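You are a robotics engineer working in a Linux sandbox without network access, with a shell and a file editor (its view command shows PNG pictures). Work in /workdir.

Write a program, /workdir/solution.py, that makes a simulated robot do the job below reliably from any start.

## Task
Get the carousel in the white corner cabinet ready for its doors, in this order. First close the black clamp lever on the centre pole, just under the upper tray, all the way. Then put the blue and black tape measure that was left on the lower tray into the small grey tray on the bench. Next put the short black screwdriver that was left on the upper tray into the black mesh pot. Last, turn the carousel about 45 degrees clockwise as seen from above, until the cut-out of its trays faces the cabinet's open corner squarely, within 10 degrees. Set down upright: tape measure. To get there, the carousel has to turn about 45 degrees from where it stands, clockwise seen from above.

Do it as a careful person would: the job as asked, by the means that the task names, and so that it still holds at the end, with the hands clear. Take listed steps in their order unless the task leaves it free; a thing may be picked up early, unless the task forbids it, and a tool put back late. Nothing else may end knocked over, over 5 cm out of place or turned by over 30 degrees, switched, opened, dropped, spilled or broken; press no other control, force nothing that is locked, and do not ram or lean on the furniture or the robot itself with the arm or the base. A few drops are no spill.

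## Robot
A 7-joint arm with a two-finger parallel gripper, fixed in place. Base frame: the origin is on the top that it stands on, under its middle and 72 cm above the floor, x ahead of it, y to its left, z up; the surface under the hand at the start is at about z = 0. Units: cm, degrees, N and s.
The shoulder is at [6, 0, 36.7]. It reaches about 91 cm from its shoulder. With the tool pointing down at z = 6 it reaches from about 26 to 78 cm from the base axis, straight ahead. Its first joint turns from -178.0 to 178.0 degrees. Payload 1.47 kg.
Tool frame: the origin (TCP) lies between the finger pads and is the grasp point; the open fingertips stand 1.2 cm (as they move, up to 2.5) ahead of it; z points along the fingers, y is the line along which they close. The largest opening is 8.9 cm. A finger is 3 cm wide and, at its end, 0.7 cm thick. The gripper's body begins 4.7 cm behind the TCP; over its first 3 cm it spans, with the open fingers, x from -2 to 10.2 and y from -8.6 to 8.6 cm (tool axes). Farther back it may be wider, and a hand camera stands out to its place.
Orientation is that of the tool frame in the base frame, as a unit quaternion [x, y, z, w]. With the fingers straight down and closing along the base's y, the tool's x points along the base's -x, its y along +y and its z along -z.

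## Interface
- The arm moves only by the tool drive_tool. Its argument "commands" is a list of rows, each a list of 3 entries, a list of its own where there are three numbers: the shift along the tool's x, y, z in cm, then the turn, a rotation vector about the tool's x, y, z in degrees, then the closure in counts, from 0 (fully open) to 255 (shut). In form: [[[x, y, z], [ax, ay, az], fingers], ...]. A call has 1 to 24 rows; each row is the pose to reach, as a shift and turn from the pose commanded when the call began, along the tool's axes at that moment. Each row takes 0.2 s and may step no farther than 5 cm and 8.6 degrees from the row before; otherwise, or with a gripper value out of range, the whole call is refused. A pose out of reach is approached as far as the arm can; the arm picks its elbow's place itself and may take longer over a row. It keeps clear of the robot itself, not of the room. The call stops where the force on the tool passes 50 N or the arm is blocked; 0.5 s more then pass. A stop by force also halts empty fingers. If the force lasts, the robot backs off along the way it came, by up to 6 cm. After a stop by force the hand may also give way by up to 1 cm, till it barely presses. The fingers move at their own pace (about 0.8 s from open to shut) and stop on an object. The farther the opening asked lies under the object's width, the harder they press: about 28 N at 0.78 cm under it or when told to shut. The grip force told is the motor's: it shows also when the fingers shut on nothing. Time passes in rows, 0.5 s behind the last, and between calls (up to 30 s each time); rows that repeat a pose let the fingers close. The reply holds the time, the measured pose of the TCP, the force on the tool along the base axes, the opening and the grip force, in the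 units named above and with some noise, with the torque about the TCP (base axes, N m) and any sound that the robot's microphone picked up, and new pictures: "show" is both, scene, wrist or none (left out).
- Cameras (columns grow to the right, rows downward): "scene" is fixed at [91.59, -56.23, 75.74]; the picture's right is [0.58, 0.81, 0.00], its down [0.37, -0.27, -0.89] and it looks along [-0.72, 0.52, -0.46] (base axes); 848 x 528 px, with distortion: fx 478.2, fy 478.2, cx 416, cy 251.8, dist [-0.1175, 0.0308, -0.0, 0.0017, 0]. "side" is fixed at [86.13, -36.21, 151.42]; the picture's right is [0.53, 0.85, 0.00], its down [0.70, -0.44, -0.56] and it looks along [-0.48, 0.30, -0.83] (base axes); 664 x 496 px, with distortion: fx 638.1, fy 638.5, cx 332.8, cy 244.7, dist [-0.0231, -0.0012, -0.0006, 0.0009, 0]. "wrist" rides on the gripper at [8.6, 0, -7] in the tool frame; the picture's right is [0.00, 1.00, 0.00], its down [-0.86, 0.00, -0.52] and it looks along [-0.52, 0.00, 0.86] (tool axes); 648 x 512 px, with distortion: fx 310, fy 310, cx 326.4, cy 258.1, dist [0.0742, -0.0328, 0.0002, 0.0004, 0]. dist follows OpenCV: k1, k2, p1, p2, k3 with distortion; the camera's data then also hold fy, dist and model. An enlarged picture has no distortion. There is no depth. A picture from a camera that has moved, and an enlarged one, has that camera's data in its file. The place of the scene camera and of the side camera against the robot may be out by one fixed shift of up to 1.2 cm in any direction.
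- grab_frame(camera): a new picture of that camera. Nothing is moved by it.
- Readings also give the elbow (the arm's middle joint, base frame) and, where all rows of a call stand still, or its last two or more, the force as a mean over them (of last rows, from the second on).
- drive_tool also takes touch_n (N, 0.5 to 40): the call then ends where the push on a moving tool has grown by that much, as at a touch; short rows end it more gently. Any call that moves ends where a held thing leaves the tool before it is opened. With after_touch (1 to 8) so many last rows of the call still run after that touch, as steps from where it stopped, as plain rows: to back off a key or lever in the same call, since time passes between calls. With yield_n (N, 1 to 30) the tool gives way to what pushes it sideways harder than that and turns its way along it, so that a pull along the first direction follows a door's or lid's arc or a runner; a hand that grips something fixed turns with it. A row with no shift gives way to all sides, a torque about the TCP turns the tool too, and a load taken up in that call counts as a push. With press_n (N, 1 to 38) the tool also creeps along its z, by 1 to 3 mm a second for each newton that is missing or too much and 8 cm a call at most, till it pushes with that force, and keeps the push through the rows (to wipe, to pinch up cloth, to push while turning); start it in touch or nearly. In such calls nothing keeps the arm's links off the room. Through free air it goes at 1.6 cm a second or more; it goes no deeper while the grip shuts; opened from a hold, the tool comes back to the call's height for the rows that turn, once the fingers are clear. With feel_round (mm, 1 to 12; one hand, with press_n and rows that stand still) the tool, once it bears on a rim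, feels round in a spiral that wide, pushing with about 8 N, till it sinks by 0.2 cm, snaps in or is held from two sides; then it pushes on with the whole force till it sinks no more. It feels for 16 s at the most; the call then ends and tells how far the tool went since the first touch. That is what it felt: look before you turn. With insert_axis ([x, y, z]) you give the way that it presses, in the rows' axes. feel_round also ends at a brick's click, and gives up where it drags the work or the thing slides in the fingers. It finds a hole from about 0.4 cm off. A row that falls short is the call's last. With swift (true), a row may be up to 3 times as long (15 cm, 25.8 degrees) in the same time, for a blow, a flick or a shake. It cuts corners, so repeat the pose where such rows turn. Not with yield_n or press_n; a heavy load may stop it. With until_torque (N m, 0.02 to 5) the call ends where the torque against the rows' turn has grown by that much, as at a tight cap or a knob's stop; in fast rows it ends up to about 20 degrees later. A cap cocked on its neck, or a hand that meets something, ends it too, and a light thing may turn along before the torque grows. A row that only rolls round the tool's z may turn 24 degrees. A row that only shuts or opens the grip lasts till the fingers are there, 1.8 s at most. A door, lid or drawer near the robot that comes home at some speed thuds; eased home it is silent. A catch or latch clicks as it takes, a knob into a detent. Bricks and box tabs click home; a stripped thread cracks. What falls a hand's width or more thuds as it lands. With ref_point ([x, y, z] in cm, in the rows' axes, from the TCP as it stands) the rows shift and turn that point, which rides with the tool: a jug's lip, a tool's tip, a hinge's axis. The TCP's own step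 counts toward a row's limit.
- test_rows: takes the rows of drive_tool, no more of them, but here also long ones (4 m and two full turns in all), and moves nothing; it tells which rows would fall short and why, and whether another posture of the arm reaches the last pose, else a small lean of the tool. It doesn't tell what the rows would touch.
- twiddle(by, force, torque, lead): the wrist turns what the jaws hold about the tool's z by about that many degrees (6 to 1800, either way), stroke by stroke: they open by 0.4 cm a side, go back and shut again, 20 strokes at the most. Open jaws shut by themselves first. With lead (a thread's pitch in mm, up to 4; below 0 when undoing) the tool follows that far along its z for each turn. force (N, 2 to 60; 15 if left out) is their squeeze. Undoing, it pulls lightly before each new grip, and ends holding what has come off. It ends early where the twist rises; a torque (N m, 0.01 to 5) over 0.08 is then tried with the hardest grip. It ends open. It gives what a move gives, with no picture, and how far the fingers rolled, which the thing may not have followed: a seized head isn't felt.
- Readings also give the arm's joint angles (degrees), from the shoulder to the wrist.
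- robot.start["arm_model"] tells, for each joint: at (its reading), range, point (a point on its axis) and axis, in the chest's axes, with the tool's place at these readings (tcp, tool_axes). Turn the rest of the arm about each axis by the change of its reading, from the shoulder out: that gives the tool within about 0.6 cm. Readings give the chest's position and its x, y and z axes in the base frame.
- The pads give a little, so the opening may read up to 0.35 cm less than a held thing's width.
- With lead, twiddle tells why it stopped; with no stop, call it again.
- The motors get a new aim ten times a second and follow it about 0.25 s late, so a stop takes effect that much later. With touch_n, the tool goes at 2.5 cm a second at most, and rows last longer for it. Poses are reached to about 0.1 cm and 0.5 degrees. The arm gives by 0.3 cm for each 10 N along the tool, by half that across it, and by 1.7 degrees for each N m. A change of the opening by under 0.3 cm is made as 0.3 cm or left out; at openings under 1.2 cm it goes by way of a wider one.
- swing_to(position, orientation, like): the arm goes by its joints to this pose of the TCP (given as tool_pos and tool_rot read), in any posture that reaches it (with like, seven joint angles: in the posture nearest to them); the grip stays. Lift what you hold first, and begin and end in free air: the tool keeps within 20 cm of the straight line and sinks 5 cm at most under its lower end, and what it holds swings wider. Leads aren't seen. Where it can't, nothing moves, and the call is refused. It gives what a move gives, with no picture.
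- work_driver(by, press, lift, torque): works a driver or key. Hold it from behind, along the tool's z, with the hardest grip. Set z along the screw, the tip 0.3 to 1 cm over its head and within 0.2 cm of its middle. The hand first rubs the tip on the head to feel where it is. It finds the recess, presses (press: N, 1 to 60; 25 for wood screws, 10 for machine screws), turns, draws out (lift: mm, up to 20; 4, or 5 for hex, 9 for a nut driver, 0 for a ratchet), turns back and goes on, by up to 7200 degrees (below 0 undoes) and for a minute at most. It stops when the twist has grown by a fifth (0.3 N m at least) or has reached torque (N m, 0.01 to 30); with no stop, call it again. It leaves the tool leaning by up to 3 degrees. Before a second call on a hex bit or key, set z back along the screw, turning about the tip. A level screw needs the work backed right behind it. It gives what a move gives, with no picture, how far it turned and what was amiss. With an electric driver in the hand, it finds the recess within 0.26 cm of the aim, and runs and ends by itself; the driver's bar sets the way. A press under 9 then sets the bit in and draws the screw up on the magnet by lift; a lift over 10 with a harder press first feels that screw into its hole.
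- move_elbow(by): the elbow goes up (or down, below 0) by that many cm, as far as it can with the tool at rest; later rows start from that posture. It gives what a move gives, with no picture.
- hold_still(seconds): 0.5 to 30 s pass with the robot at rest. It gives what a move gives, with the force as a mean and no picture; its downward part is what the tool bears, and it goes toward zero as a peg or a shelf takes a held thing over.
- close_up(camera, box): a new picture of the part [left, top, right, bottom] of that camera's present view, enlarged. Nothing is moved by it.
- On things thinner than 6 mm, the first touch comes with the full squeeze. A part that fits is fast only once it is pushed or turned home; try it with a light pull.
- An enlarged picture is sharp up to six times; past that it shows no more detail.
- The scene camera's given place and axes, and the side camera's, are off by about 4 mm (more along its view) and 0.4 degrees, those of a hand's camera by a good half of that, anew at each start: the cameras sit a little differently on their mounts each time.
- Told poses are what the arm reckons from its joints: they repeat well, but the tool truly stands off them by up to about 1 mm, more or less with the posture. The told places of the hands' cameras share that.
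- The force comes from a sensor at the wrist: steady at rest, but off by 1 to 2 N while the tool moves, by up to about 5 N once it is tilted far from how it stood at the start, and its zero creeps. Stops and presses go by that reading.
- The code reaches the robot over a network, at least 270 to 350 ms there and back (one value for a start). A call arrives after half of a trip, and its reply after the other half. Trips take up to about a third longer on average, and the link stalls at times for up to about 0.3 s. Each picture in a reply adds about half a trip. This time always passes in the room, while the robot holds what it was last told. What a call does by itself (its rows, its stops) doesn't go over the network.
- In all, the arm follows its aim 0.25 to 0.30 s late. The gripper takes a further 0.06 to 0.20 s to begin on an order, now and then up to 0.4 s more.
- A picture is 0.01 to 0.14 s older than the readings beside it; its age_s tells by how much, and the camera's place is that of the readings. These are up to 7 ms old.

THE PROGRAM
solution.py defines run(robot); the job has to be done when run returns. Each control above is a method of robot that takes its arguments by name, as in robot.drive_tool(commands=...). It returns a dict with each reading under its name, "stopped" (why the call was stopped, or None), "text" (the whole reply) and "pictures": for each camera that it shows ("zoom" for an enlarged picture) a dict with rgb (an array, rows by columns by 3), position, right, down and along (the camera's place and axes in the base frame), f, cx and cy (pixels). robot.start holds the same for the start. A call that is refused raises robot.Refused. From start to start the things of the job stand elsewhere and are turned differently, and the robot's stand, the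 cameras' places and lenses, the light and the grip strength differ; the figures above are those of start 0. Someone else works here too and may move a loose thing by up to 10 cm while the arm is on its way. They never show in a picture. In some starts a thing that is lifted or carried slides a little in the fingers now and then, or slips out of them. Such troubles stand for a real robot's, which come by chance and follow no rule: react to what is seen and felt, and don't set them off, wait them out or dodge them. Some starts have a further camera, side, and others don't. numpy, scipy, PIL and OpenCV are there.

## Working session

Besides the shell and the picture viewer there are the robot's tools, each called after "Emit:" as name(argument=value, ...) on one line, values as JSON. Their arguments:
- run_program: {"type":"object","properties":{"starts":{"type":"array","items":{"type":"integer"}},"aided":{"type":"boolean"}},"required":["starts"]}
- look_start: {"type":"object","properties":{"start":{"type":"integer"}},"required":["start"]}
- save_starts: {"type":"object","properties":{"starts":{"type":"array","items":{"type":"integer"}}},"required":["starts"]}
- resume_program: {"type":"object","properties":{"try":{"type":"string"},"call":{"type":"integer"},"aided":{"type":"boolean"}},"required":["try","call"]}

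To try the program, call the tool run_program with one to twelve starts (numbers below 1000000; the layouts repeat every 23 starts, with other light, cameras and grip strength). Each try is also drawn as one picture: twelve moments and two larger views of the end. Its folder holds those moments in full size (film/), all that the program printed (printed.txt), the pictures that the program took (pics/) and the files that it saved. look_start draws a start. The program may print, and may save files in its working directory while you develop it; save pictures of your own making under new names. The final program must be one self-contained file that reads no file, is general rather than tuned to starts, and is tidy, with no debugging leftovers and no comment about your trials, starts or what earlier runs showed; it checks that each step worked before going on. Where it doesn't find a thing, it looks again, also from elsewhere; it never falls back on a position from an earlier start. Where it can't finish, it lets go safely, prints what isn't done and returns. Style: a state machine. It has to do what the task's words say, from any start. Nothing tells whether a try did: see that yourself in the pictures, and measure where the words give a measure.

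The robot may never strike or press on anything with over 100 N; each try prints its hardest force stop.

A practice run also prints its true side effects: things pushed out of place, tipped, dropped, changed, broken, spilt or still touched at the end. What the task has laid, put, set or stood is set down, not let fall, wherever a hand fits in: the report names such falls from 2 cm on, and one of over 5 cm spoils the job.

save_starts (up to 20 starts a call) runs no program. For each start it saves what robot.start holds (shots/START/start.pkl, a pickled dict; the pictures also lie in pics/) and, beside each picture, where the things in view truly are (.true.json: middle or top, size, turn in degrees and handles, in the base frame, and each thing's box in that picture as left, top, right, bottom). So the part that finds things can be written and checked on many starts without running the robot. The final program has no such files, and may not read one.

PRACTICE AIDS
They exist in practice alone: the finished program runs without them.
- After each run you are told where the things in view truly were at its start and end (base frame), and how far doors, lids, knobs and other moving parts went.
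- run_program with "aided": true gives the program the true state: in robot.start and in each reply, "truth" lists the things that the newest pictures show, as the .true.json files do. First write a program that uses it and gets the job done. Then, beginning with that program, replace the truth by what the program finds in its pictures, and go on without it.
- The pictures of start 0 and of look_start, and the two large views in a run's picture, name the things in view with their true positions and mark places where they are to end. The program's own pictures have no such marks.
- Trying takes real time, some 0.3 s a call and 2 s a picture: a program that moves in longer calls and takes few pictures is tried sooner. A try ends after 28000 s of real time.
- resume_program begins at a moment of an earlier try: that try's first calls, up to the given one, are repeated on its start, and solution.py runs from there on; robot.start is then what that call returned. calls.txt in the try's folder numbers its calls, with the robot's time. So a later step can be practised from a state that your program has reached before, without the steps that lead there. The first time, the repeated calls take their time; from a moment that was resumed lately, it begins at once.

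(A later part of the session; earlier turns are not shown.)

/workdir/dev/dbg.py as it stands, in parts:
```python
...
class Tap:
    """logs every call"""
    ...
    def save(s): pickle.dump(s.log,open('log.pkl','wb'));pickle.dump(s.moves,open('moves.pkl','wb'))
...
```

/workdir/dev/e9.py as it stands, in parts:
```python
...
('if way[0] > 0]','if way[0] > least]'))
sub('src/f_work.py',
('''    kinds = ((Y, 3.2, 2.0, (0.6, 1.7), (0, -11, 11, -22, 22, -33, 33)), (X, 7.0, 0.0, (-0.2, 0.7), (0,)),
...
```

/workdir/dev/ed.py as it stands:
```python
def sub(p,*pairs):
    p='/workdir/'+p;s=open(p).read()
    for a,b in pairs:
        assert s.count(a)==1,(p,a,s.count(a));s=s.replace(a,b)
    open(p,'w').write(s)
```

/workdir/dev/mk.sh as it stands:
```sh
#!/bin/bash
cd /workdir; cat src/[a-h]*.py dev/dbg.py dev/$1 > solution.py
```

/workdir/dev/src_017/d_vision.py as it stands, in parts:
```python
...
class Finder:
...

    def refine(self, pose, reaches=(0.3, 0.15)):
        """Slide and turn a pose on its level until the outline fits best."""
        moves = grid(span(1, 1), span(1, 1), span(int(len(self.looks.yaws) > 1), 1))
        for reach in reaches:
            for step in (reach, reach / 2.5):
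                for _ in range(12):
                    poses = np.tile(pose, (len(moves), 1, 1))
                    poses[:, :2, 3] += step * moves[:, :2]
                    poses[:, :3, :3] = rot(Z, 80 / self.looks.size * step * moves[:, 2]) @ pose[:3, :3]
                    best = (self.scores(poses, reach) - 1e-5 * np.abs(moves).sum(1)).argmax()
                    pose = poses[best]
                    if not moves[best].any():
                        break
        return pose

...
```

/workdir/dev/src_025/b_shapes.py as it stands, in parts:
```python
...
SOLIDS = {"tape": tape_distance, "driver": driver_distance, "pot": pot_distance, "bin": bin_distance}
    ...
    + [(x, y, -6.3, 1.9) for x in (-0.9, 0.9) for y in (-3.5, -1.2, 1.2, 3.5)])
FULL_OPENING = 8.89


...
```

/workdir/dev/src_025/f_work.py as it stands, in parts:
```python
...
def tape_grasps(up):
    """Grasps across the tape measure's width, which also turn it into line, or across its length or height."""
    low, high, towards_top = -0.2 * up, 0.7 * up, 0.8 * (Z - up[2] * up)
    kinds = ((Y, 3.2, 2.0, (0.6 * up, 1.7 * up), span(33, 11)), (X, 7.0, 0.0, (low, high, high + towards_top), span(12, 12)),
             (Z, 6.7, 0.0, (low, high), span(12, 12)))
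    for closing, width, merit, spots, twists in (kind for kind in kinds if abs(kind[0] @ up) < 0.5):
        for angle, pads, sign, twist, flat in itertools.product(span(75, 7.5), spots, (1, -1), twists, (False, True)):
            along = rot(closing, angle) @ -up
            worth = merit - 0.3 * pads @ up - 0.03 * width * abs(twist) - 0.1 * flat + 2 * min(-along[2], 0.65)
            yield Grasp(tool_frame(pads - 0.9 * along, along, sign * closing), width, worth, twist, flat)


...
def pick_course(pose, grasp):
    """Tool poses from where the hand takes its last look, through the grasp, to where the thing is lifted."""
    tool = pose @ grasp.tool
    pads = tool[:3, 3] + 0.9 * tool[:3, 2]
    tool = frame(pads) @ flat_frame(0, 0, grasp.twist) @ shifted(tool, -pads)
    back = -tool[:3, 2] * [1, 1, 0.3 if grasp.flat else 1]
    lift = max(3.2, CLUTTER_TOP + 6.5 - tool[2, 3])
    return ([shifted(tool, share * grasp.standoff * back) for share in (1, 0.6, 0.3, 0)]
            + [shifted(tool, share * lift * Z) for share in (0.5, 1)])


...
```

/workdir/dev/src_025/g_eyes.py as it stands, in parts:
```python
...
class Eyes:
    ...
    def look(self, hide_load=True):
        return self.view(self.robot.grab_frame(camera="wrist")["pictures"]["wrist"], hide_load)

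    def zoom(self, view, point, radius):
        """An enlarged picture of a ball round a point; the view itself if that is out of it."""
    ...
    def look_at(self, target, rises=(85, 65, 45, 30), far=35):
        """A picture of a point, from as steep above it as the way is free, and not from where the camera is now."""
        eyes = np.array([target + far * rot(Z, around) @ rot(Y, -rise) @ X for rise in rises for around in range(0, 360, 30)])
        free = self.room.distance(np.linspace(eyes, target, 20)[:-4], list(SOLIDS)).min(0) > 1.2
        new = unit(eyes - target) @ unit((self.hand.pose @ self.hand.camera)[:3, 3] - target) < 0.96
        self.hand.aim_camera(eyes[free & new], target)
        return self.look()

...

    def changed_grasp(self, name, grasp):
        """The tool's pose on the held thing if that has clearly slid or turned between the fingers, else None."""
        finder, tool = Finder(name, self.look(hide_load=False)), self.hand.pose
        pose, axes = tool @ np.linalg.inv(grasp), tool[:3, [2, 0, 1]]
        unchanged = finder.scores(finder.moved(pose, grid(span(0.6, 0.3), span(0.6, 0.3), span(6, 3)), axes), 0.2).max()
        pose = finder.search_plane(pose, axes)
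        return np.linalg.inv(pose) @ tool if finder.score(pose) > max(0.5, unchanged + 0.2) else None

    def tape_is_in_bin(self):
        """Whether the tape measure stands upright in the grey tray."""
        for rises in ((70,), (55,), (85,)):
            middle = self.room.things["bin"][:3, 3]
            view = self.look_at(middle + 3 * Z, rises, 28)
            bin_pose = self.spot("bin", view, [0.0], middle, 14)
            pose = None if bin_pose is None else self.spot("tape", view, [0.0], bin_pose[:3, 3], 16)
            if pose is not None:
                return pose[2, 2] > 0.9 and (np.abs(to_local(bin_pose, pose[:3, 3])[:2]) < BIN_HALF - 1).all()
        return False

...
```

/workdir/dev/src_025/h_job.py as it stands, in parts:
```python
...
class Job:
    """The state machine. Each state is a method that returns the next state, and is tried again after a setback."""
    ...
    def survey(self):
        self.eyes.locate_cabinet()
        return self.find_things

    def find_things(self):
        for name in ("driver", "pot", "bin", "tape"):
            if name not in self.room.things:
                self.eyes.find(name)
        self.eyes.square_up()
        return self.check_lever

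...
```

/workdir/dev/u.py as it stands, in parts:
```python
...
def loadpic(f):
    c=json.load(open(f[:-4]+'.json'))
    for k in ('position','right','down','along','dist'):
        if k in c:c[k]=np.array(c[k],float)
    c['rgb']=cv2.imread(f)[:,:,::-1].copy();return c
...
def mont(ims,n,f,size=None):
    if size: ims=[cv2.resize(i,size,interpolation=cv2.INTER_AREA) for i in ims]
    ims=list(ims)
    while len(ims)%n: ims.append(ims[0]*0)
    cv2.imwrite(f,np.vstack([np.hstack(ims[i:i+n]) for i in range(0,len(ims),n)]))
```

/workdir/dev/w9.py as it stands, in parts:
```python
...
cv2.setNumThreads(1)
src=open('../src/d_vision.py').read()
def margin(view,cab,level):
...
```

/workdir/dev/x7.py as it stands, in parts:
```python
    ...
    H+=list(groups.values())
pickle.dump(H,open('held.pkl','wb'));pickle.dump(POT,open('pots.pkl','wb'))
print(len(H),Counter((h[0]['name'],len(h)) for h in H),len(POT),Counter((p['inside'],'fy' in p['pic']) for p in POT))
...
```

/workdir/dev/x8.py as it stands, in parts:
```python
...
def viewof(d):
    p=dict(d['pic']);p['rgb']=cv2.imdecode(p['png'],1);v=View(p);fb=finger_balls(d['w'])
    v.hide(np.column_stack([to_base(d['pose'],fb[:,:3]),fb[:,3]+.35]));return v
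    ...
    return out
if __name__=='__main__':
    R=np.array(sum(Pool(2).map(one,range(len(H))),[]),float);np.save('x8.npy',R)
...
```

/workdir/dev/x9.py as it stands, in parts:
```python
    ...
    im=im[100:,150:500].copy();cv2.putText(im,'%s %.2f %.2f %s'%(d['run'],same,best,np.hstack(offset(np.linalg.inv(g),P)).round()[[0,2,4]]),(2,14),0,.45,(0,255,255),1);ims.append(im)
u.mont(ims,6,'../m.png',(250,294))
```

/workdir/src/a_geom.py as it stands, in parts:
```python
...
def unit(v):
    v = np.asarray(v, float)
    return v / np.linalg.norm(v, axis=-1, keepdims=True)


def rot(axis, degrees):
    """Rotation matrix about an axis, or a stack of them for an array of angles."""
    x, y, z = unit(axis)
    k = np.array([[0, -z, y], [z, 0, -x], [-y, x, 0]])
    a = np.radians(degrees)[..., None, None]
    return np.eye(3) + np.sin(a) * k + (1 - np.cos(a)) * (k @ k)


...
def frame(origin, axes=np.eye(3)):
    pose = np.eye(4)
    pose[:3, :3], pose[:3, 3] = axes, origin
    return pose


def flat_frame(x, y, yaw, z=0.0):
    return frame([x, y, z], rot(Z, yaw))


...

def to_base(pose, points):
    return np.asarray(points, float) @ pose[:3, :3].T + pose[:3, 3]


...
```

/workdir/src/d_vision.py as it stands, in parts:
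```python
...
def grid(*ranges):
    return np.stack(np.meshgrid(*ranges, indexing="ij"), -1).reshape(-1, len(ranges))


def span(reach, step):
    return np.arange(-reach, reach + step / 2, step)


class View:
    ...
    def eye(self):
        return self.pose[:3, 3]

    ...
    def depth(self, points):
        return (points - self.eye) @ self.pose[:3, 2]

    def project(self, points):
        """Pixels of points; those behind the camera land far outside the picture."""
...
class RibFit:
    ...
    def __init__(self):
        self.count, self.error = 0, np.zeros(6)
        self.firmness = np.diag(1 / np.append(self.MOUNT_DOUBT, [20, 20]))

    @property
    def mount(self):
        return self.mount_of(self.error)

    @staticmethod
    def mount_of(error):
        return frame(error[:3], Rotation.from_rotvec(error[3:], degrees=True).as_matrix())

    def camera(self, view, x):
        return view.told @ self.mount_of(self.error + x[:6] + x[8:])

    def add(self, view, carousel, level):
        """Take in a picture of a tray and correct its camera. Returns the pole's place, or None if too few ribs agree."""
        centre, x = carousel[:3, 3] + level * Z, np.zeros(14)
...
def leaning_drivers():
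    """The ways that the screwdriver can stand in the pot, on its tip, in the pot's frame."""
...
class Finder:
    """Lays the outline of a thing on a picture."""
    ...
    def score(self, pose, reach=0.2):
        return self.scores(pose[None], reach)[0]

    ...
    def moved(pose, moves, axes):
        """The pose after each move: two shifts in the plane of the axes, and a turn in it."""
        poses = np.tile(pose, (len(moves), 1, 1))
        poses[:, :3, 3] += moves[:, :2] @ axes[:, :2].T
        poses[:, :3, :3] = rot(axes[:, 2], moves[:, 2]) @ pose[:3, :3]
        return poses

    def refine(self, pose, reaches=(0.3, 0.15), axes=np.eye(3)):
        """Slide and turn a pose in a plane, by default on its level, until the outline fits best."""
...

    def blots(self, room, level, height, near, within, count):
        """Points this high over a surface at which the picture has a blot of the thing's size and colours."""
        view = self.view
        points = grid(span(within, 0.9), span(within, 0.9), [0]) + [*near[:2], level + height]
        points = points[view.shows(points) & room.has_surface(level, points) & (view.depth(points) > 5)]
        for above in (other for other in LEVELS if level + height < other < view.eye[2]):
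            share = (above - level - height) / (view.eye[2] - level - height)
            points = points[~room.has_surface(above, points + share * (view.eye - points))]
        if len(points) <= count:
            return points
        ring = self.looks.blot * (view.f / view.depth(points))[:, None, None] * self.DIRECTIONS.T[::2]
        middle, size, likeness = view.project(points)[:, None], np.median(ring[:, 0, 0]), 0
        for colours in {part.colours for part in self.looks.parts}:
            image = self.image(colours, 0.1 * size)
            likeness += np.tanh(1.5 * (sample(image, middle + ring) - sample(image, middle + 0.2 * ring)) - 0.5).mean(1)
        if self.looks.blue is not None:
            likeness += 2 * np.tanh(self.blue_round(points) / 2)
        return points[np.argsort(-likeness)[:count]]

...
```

View /workdir/m.png

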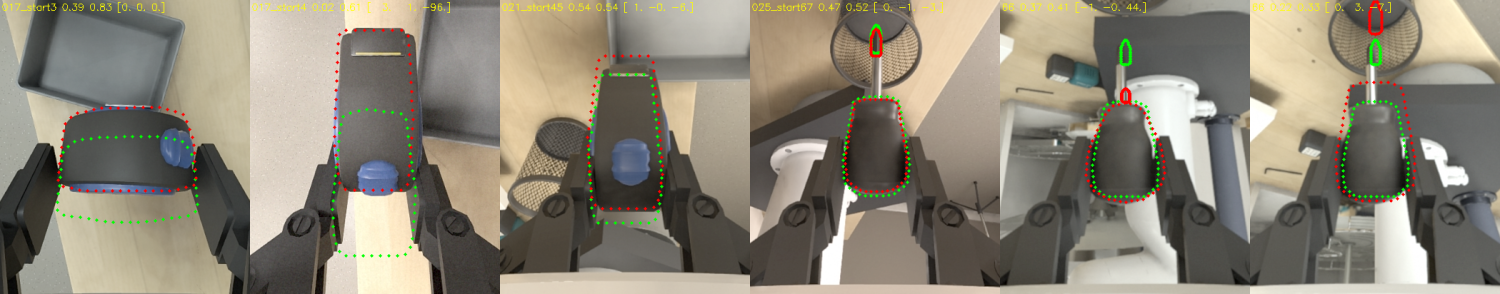

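```bash
cd /workdir; python - <<'E'
import sys;sys.path.insert(0,'dev')
from ed import sub
s=open('src/d_vision.py').read()
a=s.index('    @staticmethod\n    def moved(');b=s.index('    def blots(')
s=s[:a]+'''    def refine(self, pose, reaches=(0.3, 0.15)):
        """Slide and turn a pose on its level until it fits best."""
        moves = grid(span(1, 1), span(1, 1), 80 / self.looks.size * span(int(len(self.looks.yaws) > 1), 1))
        for reach in reaches:
            for step in (reach, reach / 2.5):
                for _ in range(12):
                    poses = moved_in_plane(pose, step * moves, frame(pose[:3, 3]))
                    best = (self.scores(poses, reach) - 1e-5 * moves.any(1)).argmax()
                    pose = poses[best]
                    if not moves[best].any():
                        break
        return pose

'''+s[b:]
open('src/d_vision.py','w').write(s)
sub('src/a_geom.py',('''def to_base(pose, points):''','''def moved_in_plane(pose, moves, plane):
    """The pose after each move: a turn about the z axis of the plane's frame, and shifts along its x and y."""
    steps = np.tile(np.eye(4), (len(moves), 1, 1))
    steps[:, :3, :3], steps[:, :2, 3] = rot(Z, moves[:, 2]), moves[:, :2]
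    return plane @ steps @ np.linalg.inv(plane) @ pose


def to_base(pose, points):'''))
s=open('src/g_eyes.py').read()
a=s.index('    def changed_grasp(');b=s.index('    def tape_is_in_bin(')
s=s[:a]+'''    def changed_grasp(self, name, grasp):
        """The tool's pose on the held thing if that has clearly slid or turned between the pads, else None."""
        finder, tool = Finder(name, self.look(hide_load=False), blue_weight=1.0), self.hand.pose
        pads, held = tool @ frame(PADS * Z, np.column_stack([Z, X, Y])), tool @ np.linalg.inv(grasp)
        loosest = max(SOLIDS[name](to_base(grasp, PADS * Z)), 0) + 0.6

        def slides(pose, far, step, turn, turn_step):
            poses = moved_in_plane(pose, grid(span(far, step), span(far, step), span(turn, turn_step)), pads)
            return poses[SOLIDS[name](np.linalg.inv(poses)[:, :3] @ pads[:, 3]) < loosest]

        unchanged = finder.scores(slides(held, 0.6, 0.3, 6, 3), 0.2).max()
        poses = slides(held, 3.5, 0.5, 110, 10)
        poses = np.vstack([slides(p, 0.3, 0.15, 6, 3) for p in poses[np.argsort(-finder.scores(poses, 0.3))[:10]]])
        scores = finder.scores(poses, 0.2)
        return np.linalg.inv(poses[scores.argmax()]) @ tool if scores.max() > max(0.5, unchanged + 0.2) else None

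'''+s[b:]
open('src/g_eyes.py','w').write(s)
sub('src/b_shapes.py',('FULL_OPENING = 8.89\n','# The fingers\' largest opening, and how far the middle of their pads stands ahead of the TCP.\nFULL_OPENING, PADS = 8.89, 0.9\n'))
sub('src/f_work.py',('pads - 0.9 * along','pads - PADS * along'),('tool[:3, 3] + 0.9 * tool[:3, 2]','tool[:3, 3] + PADS * tool[:3, 2]'))
E
cd dev; export OMP_NUM_THREADS=1; cat > x10.py <<'E'
import os
from lib import *
from x8 import viewof
np.set_printoptions(precision=2,suppress=True,linewidth=220)
POT=pickle.load(open('pots.pkl','rb'))
for n in(198,200):
    p=u.loadpic(glob.glob(f'../runs/024_start66/pics/{n}_*.png')[0]);p['png']=cv2.imencode('.png',p.pop('rgb'))[1]
    POT.append(dict(run='024_66',pic=p,w=8.8,pose=frame(900*Z),pot=flat_frame(12.1,-20.7,0),inside=False))
LD=leaning_drivers()
if __name__=='__main__':
    rows=[]
    for k,d in enumerate(POT):
        v=viewof(d);F=Finder('pot',v);pot=F.refine(d['pot']);s=Finder('handle',v).scores(pot@LD,0.5)
        rows.append((k,d['inside'],'fy' not in d['pic'],np.degrees(np.arcsin(unit(v.eye-pot[:3,3]-4*Z)[2])),s.max(),F.score(pot)))
    R=np.array(rows,float);np.save('x10.npy',R)
    for z in(1,0):
        print('zoom',z,'pos',np.sort(R[(R[:,1]==1)&(R[:,2]==z),4]));print('   neg',np.sort(R[(R[:,1]==0)&(R[:,2]==z),4])[-25:])
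    print(R[-2:]);neg=R[R[:,1]==0];pos=R[R[:,1]==1];sel=[*neg[np.argsort(-neg[:,4])[:8],0],*pos[np.argsort(pos[:,4])[:16],0]];ims=[]
    for k in map(int,sel):
        d=POT[k];v=viewof(d);im=cv2.imdecode(d['pic']['png'],1)[:,:,::-1];m=d['pot'][:3,3]+5*Z;c=v.project(m);s=v.f*7/v.depth(m)
        im=cv2.warpAffine(im,np.array([[s/90,0,c[0]-s],[0,s/90,c[1]-s]]),(180,180),flags=cv2.INTER_LINEAR|cv2.WARP_INVERSE_MAP)
        im=np.clip(255*(im/255.)**0.7,0,255).astype(np.uint8);cv2.putText(im,'%d %d r%.0f %.2f'%(k,d['inside'],R[k,3],R[k,4]),(2,12),0,.42,(0,0,255),1);ims.append(im)
    u.mont(ims,8,'../m.png')
E
timeout 550 python x10.py
```

```text
zoom 1 pos [0.33 0.33 0.36 0.37 0.38 0.39 0.4  0.41 0.41 0.41 0.49 0.49 0.5  0.5  0.5  0.5  0.51 0.51 0.51 0.52 0.52 0.52 0.52 0.52 0.55 0.55 0.55 0.55 0.56 0.56 0.56 0.56 0.57 0.57 0.6  0.6  0.6  0.61 0.62 0.62 0.62 0.62 0.62
 0.62 0.63 0.63 0.63 0.63 0.66 0.66 0.75 0.75 0.79 0.79]
   neg [0.18 0.19 0.22 0.24 0.24 0.24 0.24 0.25 0.26 0.27 0.28 0.29 0.29 0.3  0.32 0.41]
zoom 0 pos [0.36 0.4  0.43 0.43 0.43 0.5  0.51 0.52 0.53 0.53 0.54 0.54 0.54 0.54 0.57 0.6  0.61 0.61 0.61 0.63 0.63 0.65 0.66 0.67 0.67 0.8  0.81]
   neg [0.39 0.39 0.4  0.4  0.41 0.41 0.42 0.42 0.43 0.44 0.44 0.44 0.45 0.45 0.45 0.45 0.46 0.47 0.47 0.48 0.5  0.51 0.51 0.51 0.53]
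[[206.     0.     0.    52.11   0.4    0.75]
 [207.     0.     1.    52.13   0.41   0.72]]
```

View /workdir/m.png

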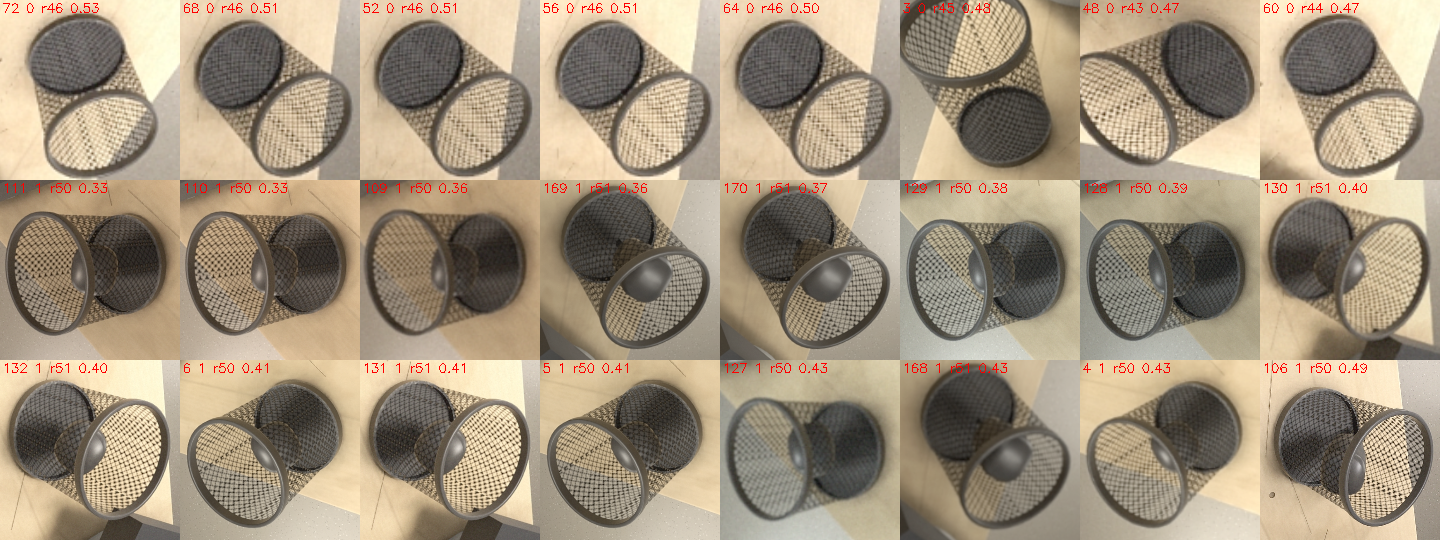

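```bash
cd /workdir; cat > dev/runpot.py <<'E'
def shots(job,robot):
    eyes=job.eyes
    for rise in (88,30,72,30,22,88):
        try:
            robot.tag='potshot %d'%rise;pot=job.room.things['pot']
            v=eyes.look_at(pot[:3,3]+5*Z,(rise,),28);eyes.zoom(v,pot[:3,3]+5*Z,8)
        except Setback as e: print('rise',rise,e)
def run(robot):
    robot=Tap(robot,False);job=Job(robot)
    import io,contextlib
    try:
        job.survey();job.find_things();shots(job,robot)
        job.to_do=['driver'];state=job.pick
        for _ in range(8):
            try: state=state()
            except Slipped: state=job.recover
            except Setback as e: print(e)
            if state==job.check_placed: break
        shots(job,robot)
    finally: robot.save()
E
bash dev/mk.sh runpot.py; grep -B6 -A8 "left the fingers" runs/025_start65/full.txt | cut -c1-150
```

```text
  #106 drive 187.7 9 [22.13, 47.71, 44.25] F [0.0, 0.3, -0.1] w 6.48 0.0  
  #107 drive 189.4 1 [22.12, 47.7, 44.27] F [0.1, -0.1, 0.0] w 3.56 24.8  
  #108 drive 191.2 5 [21.98, 47.8, 47.44] F [0.4, 0.0, -1.4] w 3.56 24.6  
driver: place
  #109 swing 194.9 [-71, 16, 133, 110, 20, 65, -62] dev 5.4 [24.72, 45.48, 49.92] 3.56 [-0.1, 0.2, -1.4]  
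  #110 swing 196.6 [-75, 21, 133, 110, 19, 66, -56] dev 5.3 [27.31, 42.78, 52.21] 0.0 [0.3, 0.1, -0.3] the held thing left the tool; the commanded pos
  setback: the held thing left the fingers
driver: recover
driver: pick
  #111 swing 198.4 [-73, 32, 134, 108, 14, 72, -82] dev 4.5 [26.9, 38.14, 58.25] 0.0 [0.2, 0.4, -0.3]  
  #112 swing 199.8 [-75, 36, 136, 106, 13, 75, -97] dev 4.2 [26.7, 35.35, 61.03] 0.0 [0.4, 0.5, -0.8]  
  #113 swing 201.1 [-76, 41, 138, 105, 12, 79, -111] dev 4.0 [26.56, 32.16, 63.67] 0.0 [0.1, 0.5, -0.8]  
  #114 drive 203.0 1 [26.55, 32.18, 63.65] F [0.3, 0.4, -0.7] w 8.83 0.2  
    study True
    cab [21.2  69.18] yaw -89.93 turn 44.50 mount [-0.08  0.04 -0.06 -0.16  0.34 -0.07] true [21.2, 69.3] 44.4
```

Emit:
run_program(starts=[3,8,12,18,20,76,77,78], aided=true)

```text
start 3: the program ran to its end; ended at 161 s after 108 calls; force stops 0; side effects: none; picture: runs/026_start3/film.png
truly, at the start (base frame, cm): tray clamp lever middle [14.2, 63.0, 30.8], turned to 70.0 degrees (shut 0.0, open 70.0); tape measure middle [7.9, 37.8, 12.7], turned 74.0 degrees; grey fittings tray top [32.5, -36.6, 0.3], turned 107.0 degrees; stubby screwdriver middle [19.4, 51.6, 42.6], turned 70.0 degrees; pen pot middle [19.0, -20.0, 4.9], turned 139.0 degrees; carousel middle [18.9, 71.3, 16.2], turned to 45.0 degrees (shut 0.0, open 360.0)
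truly, at the end (base frame, cm): tray clamp lever middle [14.2, 63.0, 30.8], turned to 70.0 degrees (shut 0.0, open 70.0); tape measure middle [7.9, 37.8, 12.7], turned 74.0 degrees; grey fittings tray top [32.5, -36.6, 0.3], turned 107.0 degrees; stubby screwdriver middle [19.6, -18.9, 4.9], turned -147.0 degrees; pen pot middle [18.9, -19.7, 4.9], turned 139.0 degrees; carousel middle [18.9, 71.3, 16.2], turned to 45.0 degrees (shut 0.0, open 360.0); fittings tray middle [32.5, -36.6, 2.3], turned 107.0 degrees; padded batten middle [46.3, -3.9, 2.3], turned -46.0 degrees; screwdriver battery middle [22.0, 9.3, 2.1], turned 53.0 degrees; left door panel middle [65.1, -23.2, 6.0], turned 46.0 degrees; cordless screwdriver middle [15.9, 13.9, 2.1], turned 53.0 degrees
truly, parts that move: tray clamp lever turns from 0 (shut) to 70 (open) degrees: 70 at the start, 70 to 70 on the way, 70 at the end; carousel turns from 0 (shut) to 360 (open) degrees: 45 at the start, 45 to 45 on the way, 45 at the end; upper left door holder turns from 0 (shut) to 19 (open) degrees: 18 at the start, 18 to 18 on the way, 18 at the end; upper carousel tray slides from 0 (shut) to 120 (open) mm: -70 at the start, -70 to -70 on the way, -70 at the end; screwdriver reverse button slides from 0 (shut) to 3 (open) mm: -0 at the start, -0 to -0 on the way, -0 at the end; screwdriver forward button slides from 0 (shut) to 3 (open) mm: -0 at the start, -0 to -0 on the way, -0 at the end; lower left door holder turns from 0 (shut) to 19 (open) degrees: 18 at the start, 18 to 18 on the way, 18 at the end

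start 8: the program ran to its end; ended at 204 s after 135 calls; force stops 0; side effects: none; picture: runs/026_start8/film.png
truly, at the start (base frame, cm): tray clamp lever middle [14.2, 63.0, 30.8], turned to 70.0 degrees (shut 0.0, open 70.0); tape measure middle [10.0, 48.6, 12.7], turned -54.0 degrees; grey fittings tray top [29.3, -37.6, 0.3], turned 42.0 degrees; stubby screwdriver middle [17.9, 40.4, 42.6], turned -3.0 degrees; pen pot middle [20.2, -24.4, 4.9], turned 171.0 degrees; carousel middle [18.8, 71.3, 16.2], turned to 45.0 degrees (shut 0.0, open 360.0); upper left door holder middle [24.1, 48.3, 82.1], turned to 18.0 degrees (shut 0.0, open 19.0)
truly, at the end (base frame, cm): tray clamp lever middle [14.2, 63.0, 30.8], turned to 70.0 degrees (shut 0.0, open 70.0); tape measure middle [10.0, 48.6, 12.7], turned -54.0 degrees; grey fittings tray top [29.3, -37.6, 0.3], turned 42.0 degrees; stubby screwdriver middle [19.9, -24.4, 5.0], turned 6.0 degrees; pen pot middle [20.2, -24.5, 4.9], turned 171.0 degrees; carousel middle [18.8, 71.3, 16.2], turned to 45.1 degrees (shut 0.0, open 360.0); fittings tray middle [29.3, -37.6, 2.3], turned 42.0 degrees; padded batten middle [46.3, -3.9, 2.3], turned -46.0 degrees; screwdriver battery middle [22.0, 9.3, 2.1], turned 53.0 degrees; left door panel middle [65.1, -23.2, 6.0], turned 46.0 degrees
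truly, parts that move: tray clamp lever turns from 0 (shut) to 70 (open) degrees: 70 at the start, 70 to 70 on the way, 70 at the end; carousel turns from 0 (shut) to 360 (open) degrees: 45 at the start, 45 to 45.1 on the way, 45.1 at the end; upper left door holder turns from 0 (shut) to 19 (open) degrees: 18 at the start, 18 to 18 on the way, 18 at the end; upper carousel tray slides from 0 (shut) to 120 (open) mm: -70 at the start, -70 to -70 on the way, -70 at the end; screwdriver reverse button slides from 0 (shut) to 3 (open) mm: -0 at the start, -0 to -0 on the way, -0 at the end; lower left door holder turns from 0 (shut) to 19 (open) degrees: 18 at the start, 18 to 18 on the way, 18 at the end
rise 88 no posture reaches the place to look from

start 12: the program ran to its end; ended at 171 s after 110 calls; force stops 0; side effects: none; picture: runs/026_start12/film.png
truly, at the start (base frame, cm): tray clamp lever middle [14.2, 63.0, 30.8], turned to 70.0 degrees (shut 0.0, open 70.0); tape measure middle [14.1, 56.3, 12.7], turned 178.0 degrees; grey fittings tray top [28.8, -38.2, 0.3], turned 69.0 degrees; stubby screwdriver middle [6.4, 42.9, 42.6], turned 167.0 degrees; pen pot middle [14.6, -21.1, 4.9], turned -68.0 degrees; carousel middle [18.9, 71.3, 16.2], turned to 45.0 degrees (shut 0.0, open 360.0)
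truly, at the end (base frame, cm): tray clamp lever middle [14.2, 63.0, 30.8], turned to 70.0 degrees (shut 0.0, open 70.0); tape measure middle [14.1, 56.3, 12.7], turned 178.0 degrees; grey fittings tray top [28.8, -38.2, 0.3], turned 69.0 degrees; stubby screwdriver middle [15.3, -20.4, 5.0], turned -142.0 degrees; pen pot middle [14.6, -21.1, 4.9], turned -68.0 degrees; carousel middle [18.9, 71.3, 16.2], turned to 45.0 degrees (shut 0.0, open 360.0); fittings tray middle [28.8, -38.2, 2.3], turned 69.0 degrees; screwdriver battery middle [22.0, 9.3, 2.1], turned 53.0 degrees; padded batten middle [46.3, -3.9, 2.3], turned -46.0 degrees
truly, parts that move: tray clamp lever turns from 0 (shut) to 70 (open) degrees: 70 at the start, 70 to 70 on the way, 70 at the end; carousel turns from 0 (shut) to 360 (open) degrees: 45 at the start, 45 to 45 on the way, 45 at the end; upper left door holder turns from 0 (shut) to 19 (open) degrees: 18 at the start, 18 to 18 on the way, 18 at the end; upper carousel tray slides from 0 (shut) to 120 (open) mm: -70 at the start, -70 to -70 on the way, -70 at the end; screwdriver reverse button slides from 0 (shut) to 3 (open) mm: -0 at the start, -0 to -0 on the way, -0 at the end; lower left door holder turns from 0 (shut) to 19 (open) degrees: 18 at the start, 18 to 18 on the way, 18 at the end; screwdriver forward button slides from 0 (shut) to 3 (open) mm: -0 at the start, -0 to -0 on the way, -0 at the end

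start 18: the program ran to its end; ended at 192 s after 122 calls; force stops 0; side effects: none; picture: runs/026_start18/film.png
truly, at the start (base frame, cm): tray clamp lever middle [54.6, 34.5, 30.8], turned to 70.0 degrees (shut 0.0, open 70.0); tape measure middle [41.7, 16.1, 12.7], turned 3.0 degrees; grey fittings tray top [0.3, -45.6, 0.3], turned 66.0 degrees; stubby screwdriver middle [35.0, 23.8, 42.6], turned 125.0 degrees; pen pot middle [2.6, -31.1, 4.9], turned 5.0 degrees; carousel middle [63.8, 37.1, 16.2], turned to 45.0 degrees (shut 0.0, open 360.0); upper left door holder middle [51.2, 17.0, 82.1], turned to 18.0 degrees (shut 0.0, open 19.0)
truly, at the end (base frame, cm): tray clamp lever middle [54.6, 35.0, 30.8], turned to 70.0 degrees (shut 0.0, open 70.0); tape measure middle [40.8, 17.3, 12.7], turned 0.0 degrees; grey fittings tray top [0.3, -45.6, 0.3], turned 66.0 degrees; stubby screwdriver middle [2.2, -30.4, 5.2], turned -60.0 degrees; pen pot middle [2.6, -31.1, 4.9], turned 5.0 degrees; carousel middle [64.0, 37.1, 16.2], turned to 42.0 degrees (shut 0.0, open 360.0); fittings tray middle [0.3, -45.6, 2.3], turned 66.0 degrees; padded batten middle [30.0, -35.5, 2.3], turned -91.0 degrees; screwdriver battery middle [22.1, -9.0, 2.1], turned 8.0 degrees; cordless screwdriver middle [21.0, -1.4, 2.1], turned 8.0 degrees; screwdriver reverse button middle [20.7, 0.8, 4.3], slid to -0.0 (shut 0.0, open 0.3); left door panel middle [29.6, -62.5, 6.0], turned 1.0 degrees; screwdriver forward button middle [20.4, 3.0, 4.3], slid to -0.0 (shut 0.0, open 0.3)
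truly, parts that move: tray clamp lever turns from 0 (shut) to 70 (open) degrees: 70 at the start, 70 to 70 on the way, 70 at the end; carousel turns from 0 (shut) to 360 (open) degrees: 45 at the start, 42 to 45 on the way, 42 at the end; upper left door holder turns from 0 (shut) to 19 (open) degrees: 18 at the start, 18 to 18 on the way, 18 at the end; upper right door holder turns from 0 (shut) to 19 (open) degrees: 18 at the start, 18 to 18 on the way, 18 at the end; upper carousel tray slides from 0 (shut) to 120 (open) mm: -70 at the start, -70 to -70 on the way, -70 at the end; screwdriver reverse button slides from 0 (shut) to 3 (open) mm: -0 at the start, -0 to -0 on the way, -0 at the end; screwdriver forward button slides from 0 (shut) to 3 (open) mm: -0 at the start, -0 to -0 on the way, -0 at the end; lower left door holder turns from 0 (shut) to 19 (open) degrees: 18 at the start, 18 to 18 on the way, 18 at the end
the hand met something on its way in

start 20: the program ran to its end; ended at 177 s after 117 calls; force stops 0; side effects: none; picture: runs/026_start20/film.png
truly, at the start (base frame, cm): tray clamp lever middle [14.2, 63.0, 30.8], turned to 70.0 degrees (shut 0.0, open 70.0); tape measure middle [17.2, 57.4, 12.7], turned 150.0 degrees; grey fittings tray top [32.4, -31.5, 0.3], turned -179.0 degrees; stubby screwdriver middle [7.0, 56.4, 42.6], turned 118.0 degrees; pen pot middle [10.6, -20.8, 4.9], turned 125.0 degrees; carousel middle [18.8, 71.3, 16.2], turned to 45.0 degrees (shut 0.0, open 360.0); upper left door holder middle [24.1, 48.3, 82.1], turned to 18.0 degrees (shut 0.0, open 19.0)
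truly, at the end (base frame, cm): tray clamp lever middle [14.2, 63.0, 30.8], turned to 70.0 degrees (shut 0.0, open 70.0); tape measure middle [17.2, 57.4, 12.7], turned 150.0 degrees; grey fittings tray top [32.4, -31.5, 0.3], turned -179.0 degrees; stubby screwdriver middle [9.9, -20.1, 5.1], turned -68.0 degrees; pen pot middle [10.6, -20.8, 4.9], turned 125.0 degrees; carousel middle [18.8, 71.3, 16.2], turned to 45.0 degrees (shut 0.0, open 360.0); fittings tray middle [32.4, -31.5, 2.3], turned -179.0 degrees; screwdriver battery middle [22.0, 9.3, 2.1], turned 53.0 degrees
truly, parts that move: tray clamp lever turns from 0 (shut) to 70 (open) degrees: 70 at the start, 70 to 70 on the way, 70 at the end; carousel turns from 0 (shut) to 360 (open) degrees: 45 at the start, 45 to 45 on the way, 45 at the end; upper left door holder turns from 0 (shut) to 19 (open) degrees: 18 at the start, 18 to 18 on the way, 18 at the end; upper carousel tray slides from 0 (shut) to 120 (open) mm: -70 at the start, -70 to -70 on the way, -70 at the end; screwdriver reverse button slides from 0 (shut) to 3 (open) mm: -0 at the start, -0 to -0 on the way, -0 at the end; lower left door holder turns from 0 (shut) to 19 (open) degrees: 18 at the start, 18 to 18 on the way, 18 at the end; screwdriver forward button slides from 0 (shut) to 3 (open) mm: -0 at the start, -0 to -0 on the way, -0 at the end

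start 76: the program ran to its end; ended at 171 s after 113 calls; force stops 0; side effects: none; picture: runs/026_start76/film.png
truly, at the start (base frame, cm): tray clamp lever middle [21.2, 55.9, 30.8], turned to 70.0 degrees (shut 0.0, open 70.0); tape measure middle [29.6, 46.5, 12.7], turned 80.0 degrees; grey fittings tray top [33.5, -37.1, 0.3], turned -58.0 degrees; stubby screwdriver middle [17.6, 50.3, 42.6], turned 141.0 degrees; pen pot middle [18.5, -23.3, 4.9], turned 13.0 degrees; carousel middle [25.9, 64.3, 16.2], turned to 45.0 degrees (shut 0.0, open 360.0); upper left door holder middle [31.2, 41.2, 82.1], turned to 18.0 degrees (shut 0.0, open 19.0)
truly, at the end (base frame, cm): tray clamp lever middle [21.2, 55.9, 30.8], turned to 70.0 degrees (shut 0.0, open 70.0); tape measure middle [29.6, 46.5, 12.7], turned 80.0 degrees; grey fittings tray top [33.5, -37.1, 0.3], turned -58.0 degrees; stubby screwdriver middle [18.4, -23.1, 3.8], turned 162.0 degrees; pen pot middle [18.5, -23.2, 4.9], turned 13.0 degrees; carousel middle [25.9, 64.3, 16.2], turned to 45.0 degrees (shut 0.0, open 360.0); fittings tray middle [33.5, -37.1, 2.3], turned -58.0 degrees; screwdriver battery middle [29.0, 2.2, 2.1], turned 53.0 degrees; screwdriver reverse button middle [21.1, 8.2, 4.3], slid to -0.0 (shut 0.0, open 0.3); cordless screwdriver middle [23.0, 6.8, 2.1], turned 53.0 degrees; padded batten middle [53.4, -10.9, 2.3], turned -46.0 degrees
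truly, parts that move: tray clamp lever turns from 0 (shut) to 70 (open) degrees: 70 at the start, 70 to 70 on the way, 70 at the end; carousel turns from 0 (shut) to 360 (open) degrees: 45 at the start, 45 to 45 on the way, 45 at the end; upper left door holder turns from 0 (shut) to 19 (open) degrees: 18 at the start, 18 to 18 on the way, 18 at the end; upper right door holder turns from 0 (shut) to 19 (open) degrees: 18 at the start, 18 to 18 on the way, 18 at the end; upper carousel tray slides from 0 (shut) to 120 (open) mm: -70 at the start, -70 to -70 on the way, -70 at the end; screwdriver reverse button slides from 0 (shut) to 3 (open) mm: -0 at the start, -0 to -0 on the way, -0 at the end; screwdriver forward button slides from 0 (shut) to 3 (open) mm: -0 at the start, -0 to -0 on the way, -0 at the end; screwdriver bit holder turns from 0 (shut) to 360 (open) degrees: 0 at the start, 0 to 0 on the way, 0 at the end

start 77: the program ran to its end; ended at 236 s after 150 calls; force stops 0; side effects: none; picture: runs/026_start77/film.png
truly, at the start (base frame, cm): tray clamp lever middle [14.2, 63.0, 30.8], turned to 70.0 degrees (shut 0.0, open 70.0); tape measure middle [10.0, 48.6, 12.7], turned -54.0 degrees; grey fittings tray top [29.3, -37.6, 0.3], turned 42.0 degrees; stubby screwdriver middle [17.9, 40.4, 42.6], turned -3.0 degrees; pen pot middle [20.2, -24.4, 4.9], turned 171.0 degrees; carousel middle [18.8, 71.3, 16.2], turned to 45.0 degrees (shut 0.0, open 360.0); upper left door holder middle [24.1, 48.3, 82.1], turned to 18.0 degrees (shut 0.0, open 19.0)
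truly, at the end (base frame, cm): tray clamp lever middle [14.2, 63.0, 30.8], turned to 70.0 degrees (shut 0.0, open 70.0); tape measure middle [10.0, 48.6, 12.7], turned -54.0 degrees; grey fittings tray top [29.3, -37.6, 0.3], turned 42.0 degrees; stubby screwdriver middle [19.9, -23.8, 5.2], turned -74.0 degrees; pen pot middle [20.2, -24.4, 4.9], turned 171.0 degrees; carousel middle [18.8, 71.3, 16.2], turned to 45.0 degrees (shut 0.0, open 360.0); fittings tray middle [29.3, -37.6, 2.3], turned 42.0 degrees; padded batten middle [46.3, -3.9, 2.3], turned -46.0 degrees
truly, parts that move: tray clamp lever turns from 0 (shut) to 70 (open) degrees: 70 at the start, 70 to 70 on the way, 70 at the end; carousel turns from 0 (shut) to 360 (open) degrees: 45 at the start, 44.9 to 45 on the way, 45 at the end; upper left door holder turns from 0 (shut) to 19 (open) degrees: 18 at the start, 18 to 18 on the way, 18 at the end; upper carousel tray slides from 0 (shut) to 120 (open) mm: -70 at the start, -70 to -70 on the way, -70 at the end; screwdriver reverse button slides from 0 (shut) to 3 (open) mm: -0 at the start, -0 to -0 on the way, -0 at the end; lower left door holder turns from 0 (shut) to 19 (open) degrees: 18 at the start, 18 to 18 on the way, 18 at the end; screwdriver forward button slides from 0 (shut) to 3 (open) mm: -0 at the start, -0 to -0 on the way, -0 at the end
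the driver is not where it was

start 78: the program ran to its end; ended at 215 s after 131 calls; force stops 0; side effects: none; picture: runs/026_start78/film.png
truly, at the start (base frame, cm): tray clamp lever middle [14.2, 63.0, 30.8], turned to 70.0 degrees (shut 0.0, open 70.0); tape measure middle [18.1, 43.2, 12.7], turned 91.0 degrees; grey fittings tray top [32.7, -24.7, 0.3], turned -141.0 degrees; stubby screwdriver middle [21.1, 42.6, 42.6], turned -146.0 degrees; pen pot middle [13.6, -19.2, 4.9], turned 131.0 degrees; carousel middle [18.9, 71.3, 16.2], turned to 45.0 degrees (shut 0.0, open 360.0)
truly, at the end (base frame, cm): tray clamp lever middle [14.2, 63.0, 30.8], turned to 70.0 degrees (shut 0.0, open 70.0); tape measure middle [18.1, 43.2, 12.7], turned 91.0 degrees; grey fittings tray top [32.7, -24.7, 0.3], turned -141.0 degrees; stubby screwdriver middle [12.8, -19.0, 5.2], turned -8.0 degrees; pen pot middle [13.5, -19.2, 4.9], turned 131.0 degrees; carousel middle [18.9, 71.3, 16.2], turned to 45.0 degrees (shut 0.0, open 360.0); fittings tray middle [32.7, -24.7, 2.3], turned -141.0 degrees; screwdriver battery middle [22.0, 9.3, 2.1], turned 53.0 degrees; padded batten middle [46.3, -3.9, 2.3], turned -46.0 degrees; cordless screwdriver middle [15.9, 13.9, 2.1], turned 53.0 degrees; screwdriver reverse button middle [14.1, 15.3, 4.3], slid to -0.0 (shut 0.0, open 0.3)
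truly, parts that move: tray clamp lever turns from 0 (shut) to 70 (open) degrees: 70 at the start, 70 to 70 on the way, 70 at the end; carousel turns from 0 (shut) to 360 (open) degrees: 45 at the start, 45 to 45 on the way, 45 at the end; upper carousel tray slides from 0 (shut) to 120 (open) mm: -70 at the start, -70 to -70 on the way, -70 at the end; screwdriver reverse button slides from 0 (shut) to 3 (open) mm: -0 at the start, -0 to -0 on the way, -0 at the end; screwdriver forward button slides from 0 (shut) to 3 (open) mm: -0 at the start, -0 to -0 on the way, -0 at the end; lower left door holder turns from 0 (shut) to 19 (open) degrees: 18 at the start, 18 to 18 on the way, 18 at the end
```

```bash
cd /workdir && ls && wc -l src/*.py && ls dev | head -100 && ls runs | tail -20
```

```text
__pycache__
dev
m.png
m0.png
m1.png
m2.png
m3.png
m7.png
m_003_start4.png
m_003_start5.png
m_side.png
m_wrist.png
pics
runs
shots
solution.py
src
start0
summ.py
  130 src/a_geom.py
  128 src/b_shapes.py
  395 src/c_plan.py
  455 src/d_vision.py
  138 src/e_motion.py
  217 src/f_work.py
  229 src/g_eyes.py
  229 src/h_job.py
 1921 total
aid.py
aid0.py
dbg.py
drop.py
e1.py
e2.py
e3.py
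e4.py
e5.py
e6.py
e7.py
e8.py
e9.py
ed.py
fake.py
g1.py
g10.py
g11.py
g12.py
g13.py
g14.py
g15.py
g2.py
g3.py
g4.py
g5.py
g6.py
g7.py
g8.py
g9.py
held.pkl
kin.py
lay.py
lib.py
log.pkl
m1.py
m2.py
m3.py
mk.sh
mk0.sh
mounts.pkl
moves.pkl
paths.pkl
plot.py
pots.pkl
probe.py
run.py
rundrop.py
runpot.py
s1.py
s2.py
s3.py
s4.py
s5.py
s6.py
sheet.py
src_016
src_017
src_021
src_025
sw.pkl
t1.py
tapes.pkl
trays.pkl
u.py
v1.py
v10.py
v11.py
v12.py
v13.py
v14.py
v15.py
v16.py
v17.py
v18.py
v19.py
v2.py
v20.py
v21.py
v22.py
v23.py
v24.py
v25.py
v26.py
v27.py
v28.py
v29.py
v3.py
v4.py
v5.py
v6.py
v7.py
v8.py
v9.py
w1.py
w10.py
w2.py
w3.py
w4.py
w5.py
024_start69
024_start70
024_start71
024_start72
024_start73
024_start74
024_start75
025_start65
025_start66
025_start67
025_start70
025_start73
026_start12
026_start18
026_start20
026_start3
026_start76
026_start77
026_start78
026_start8
```

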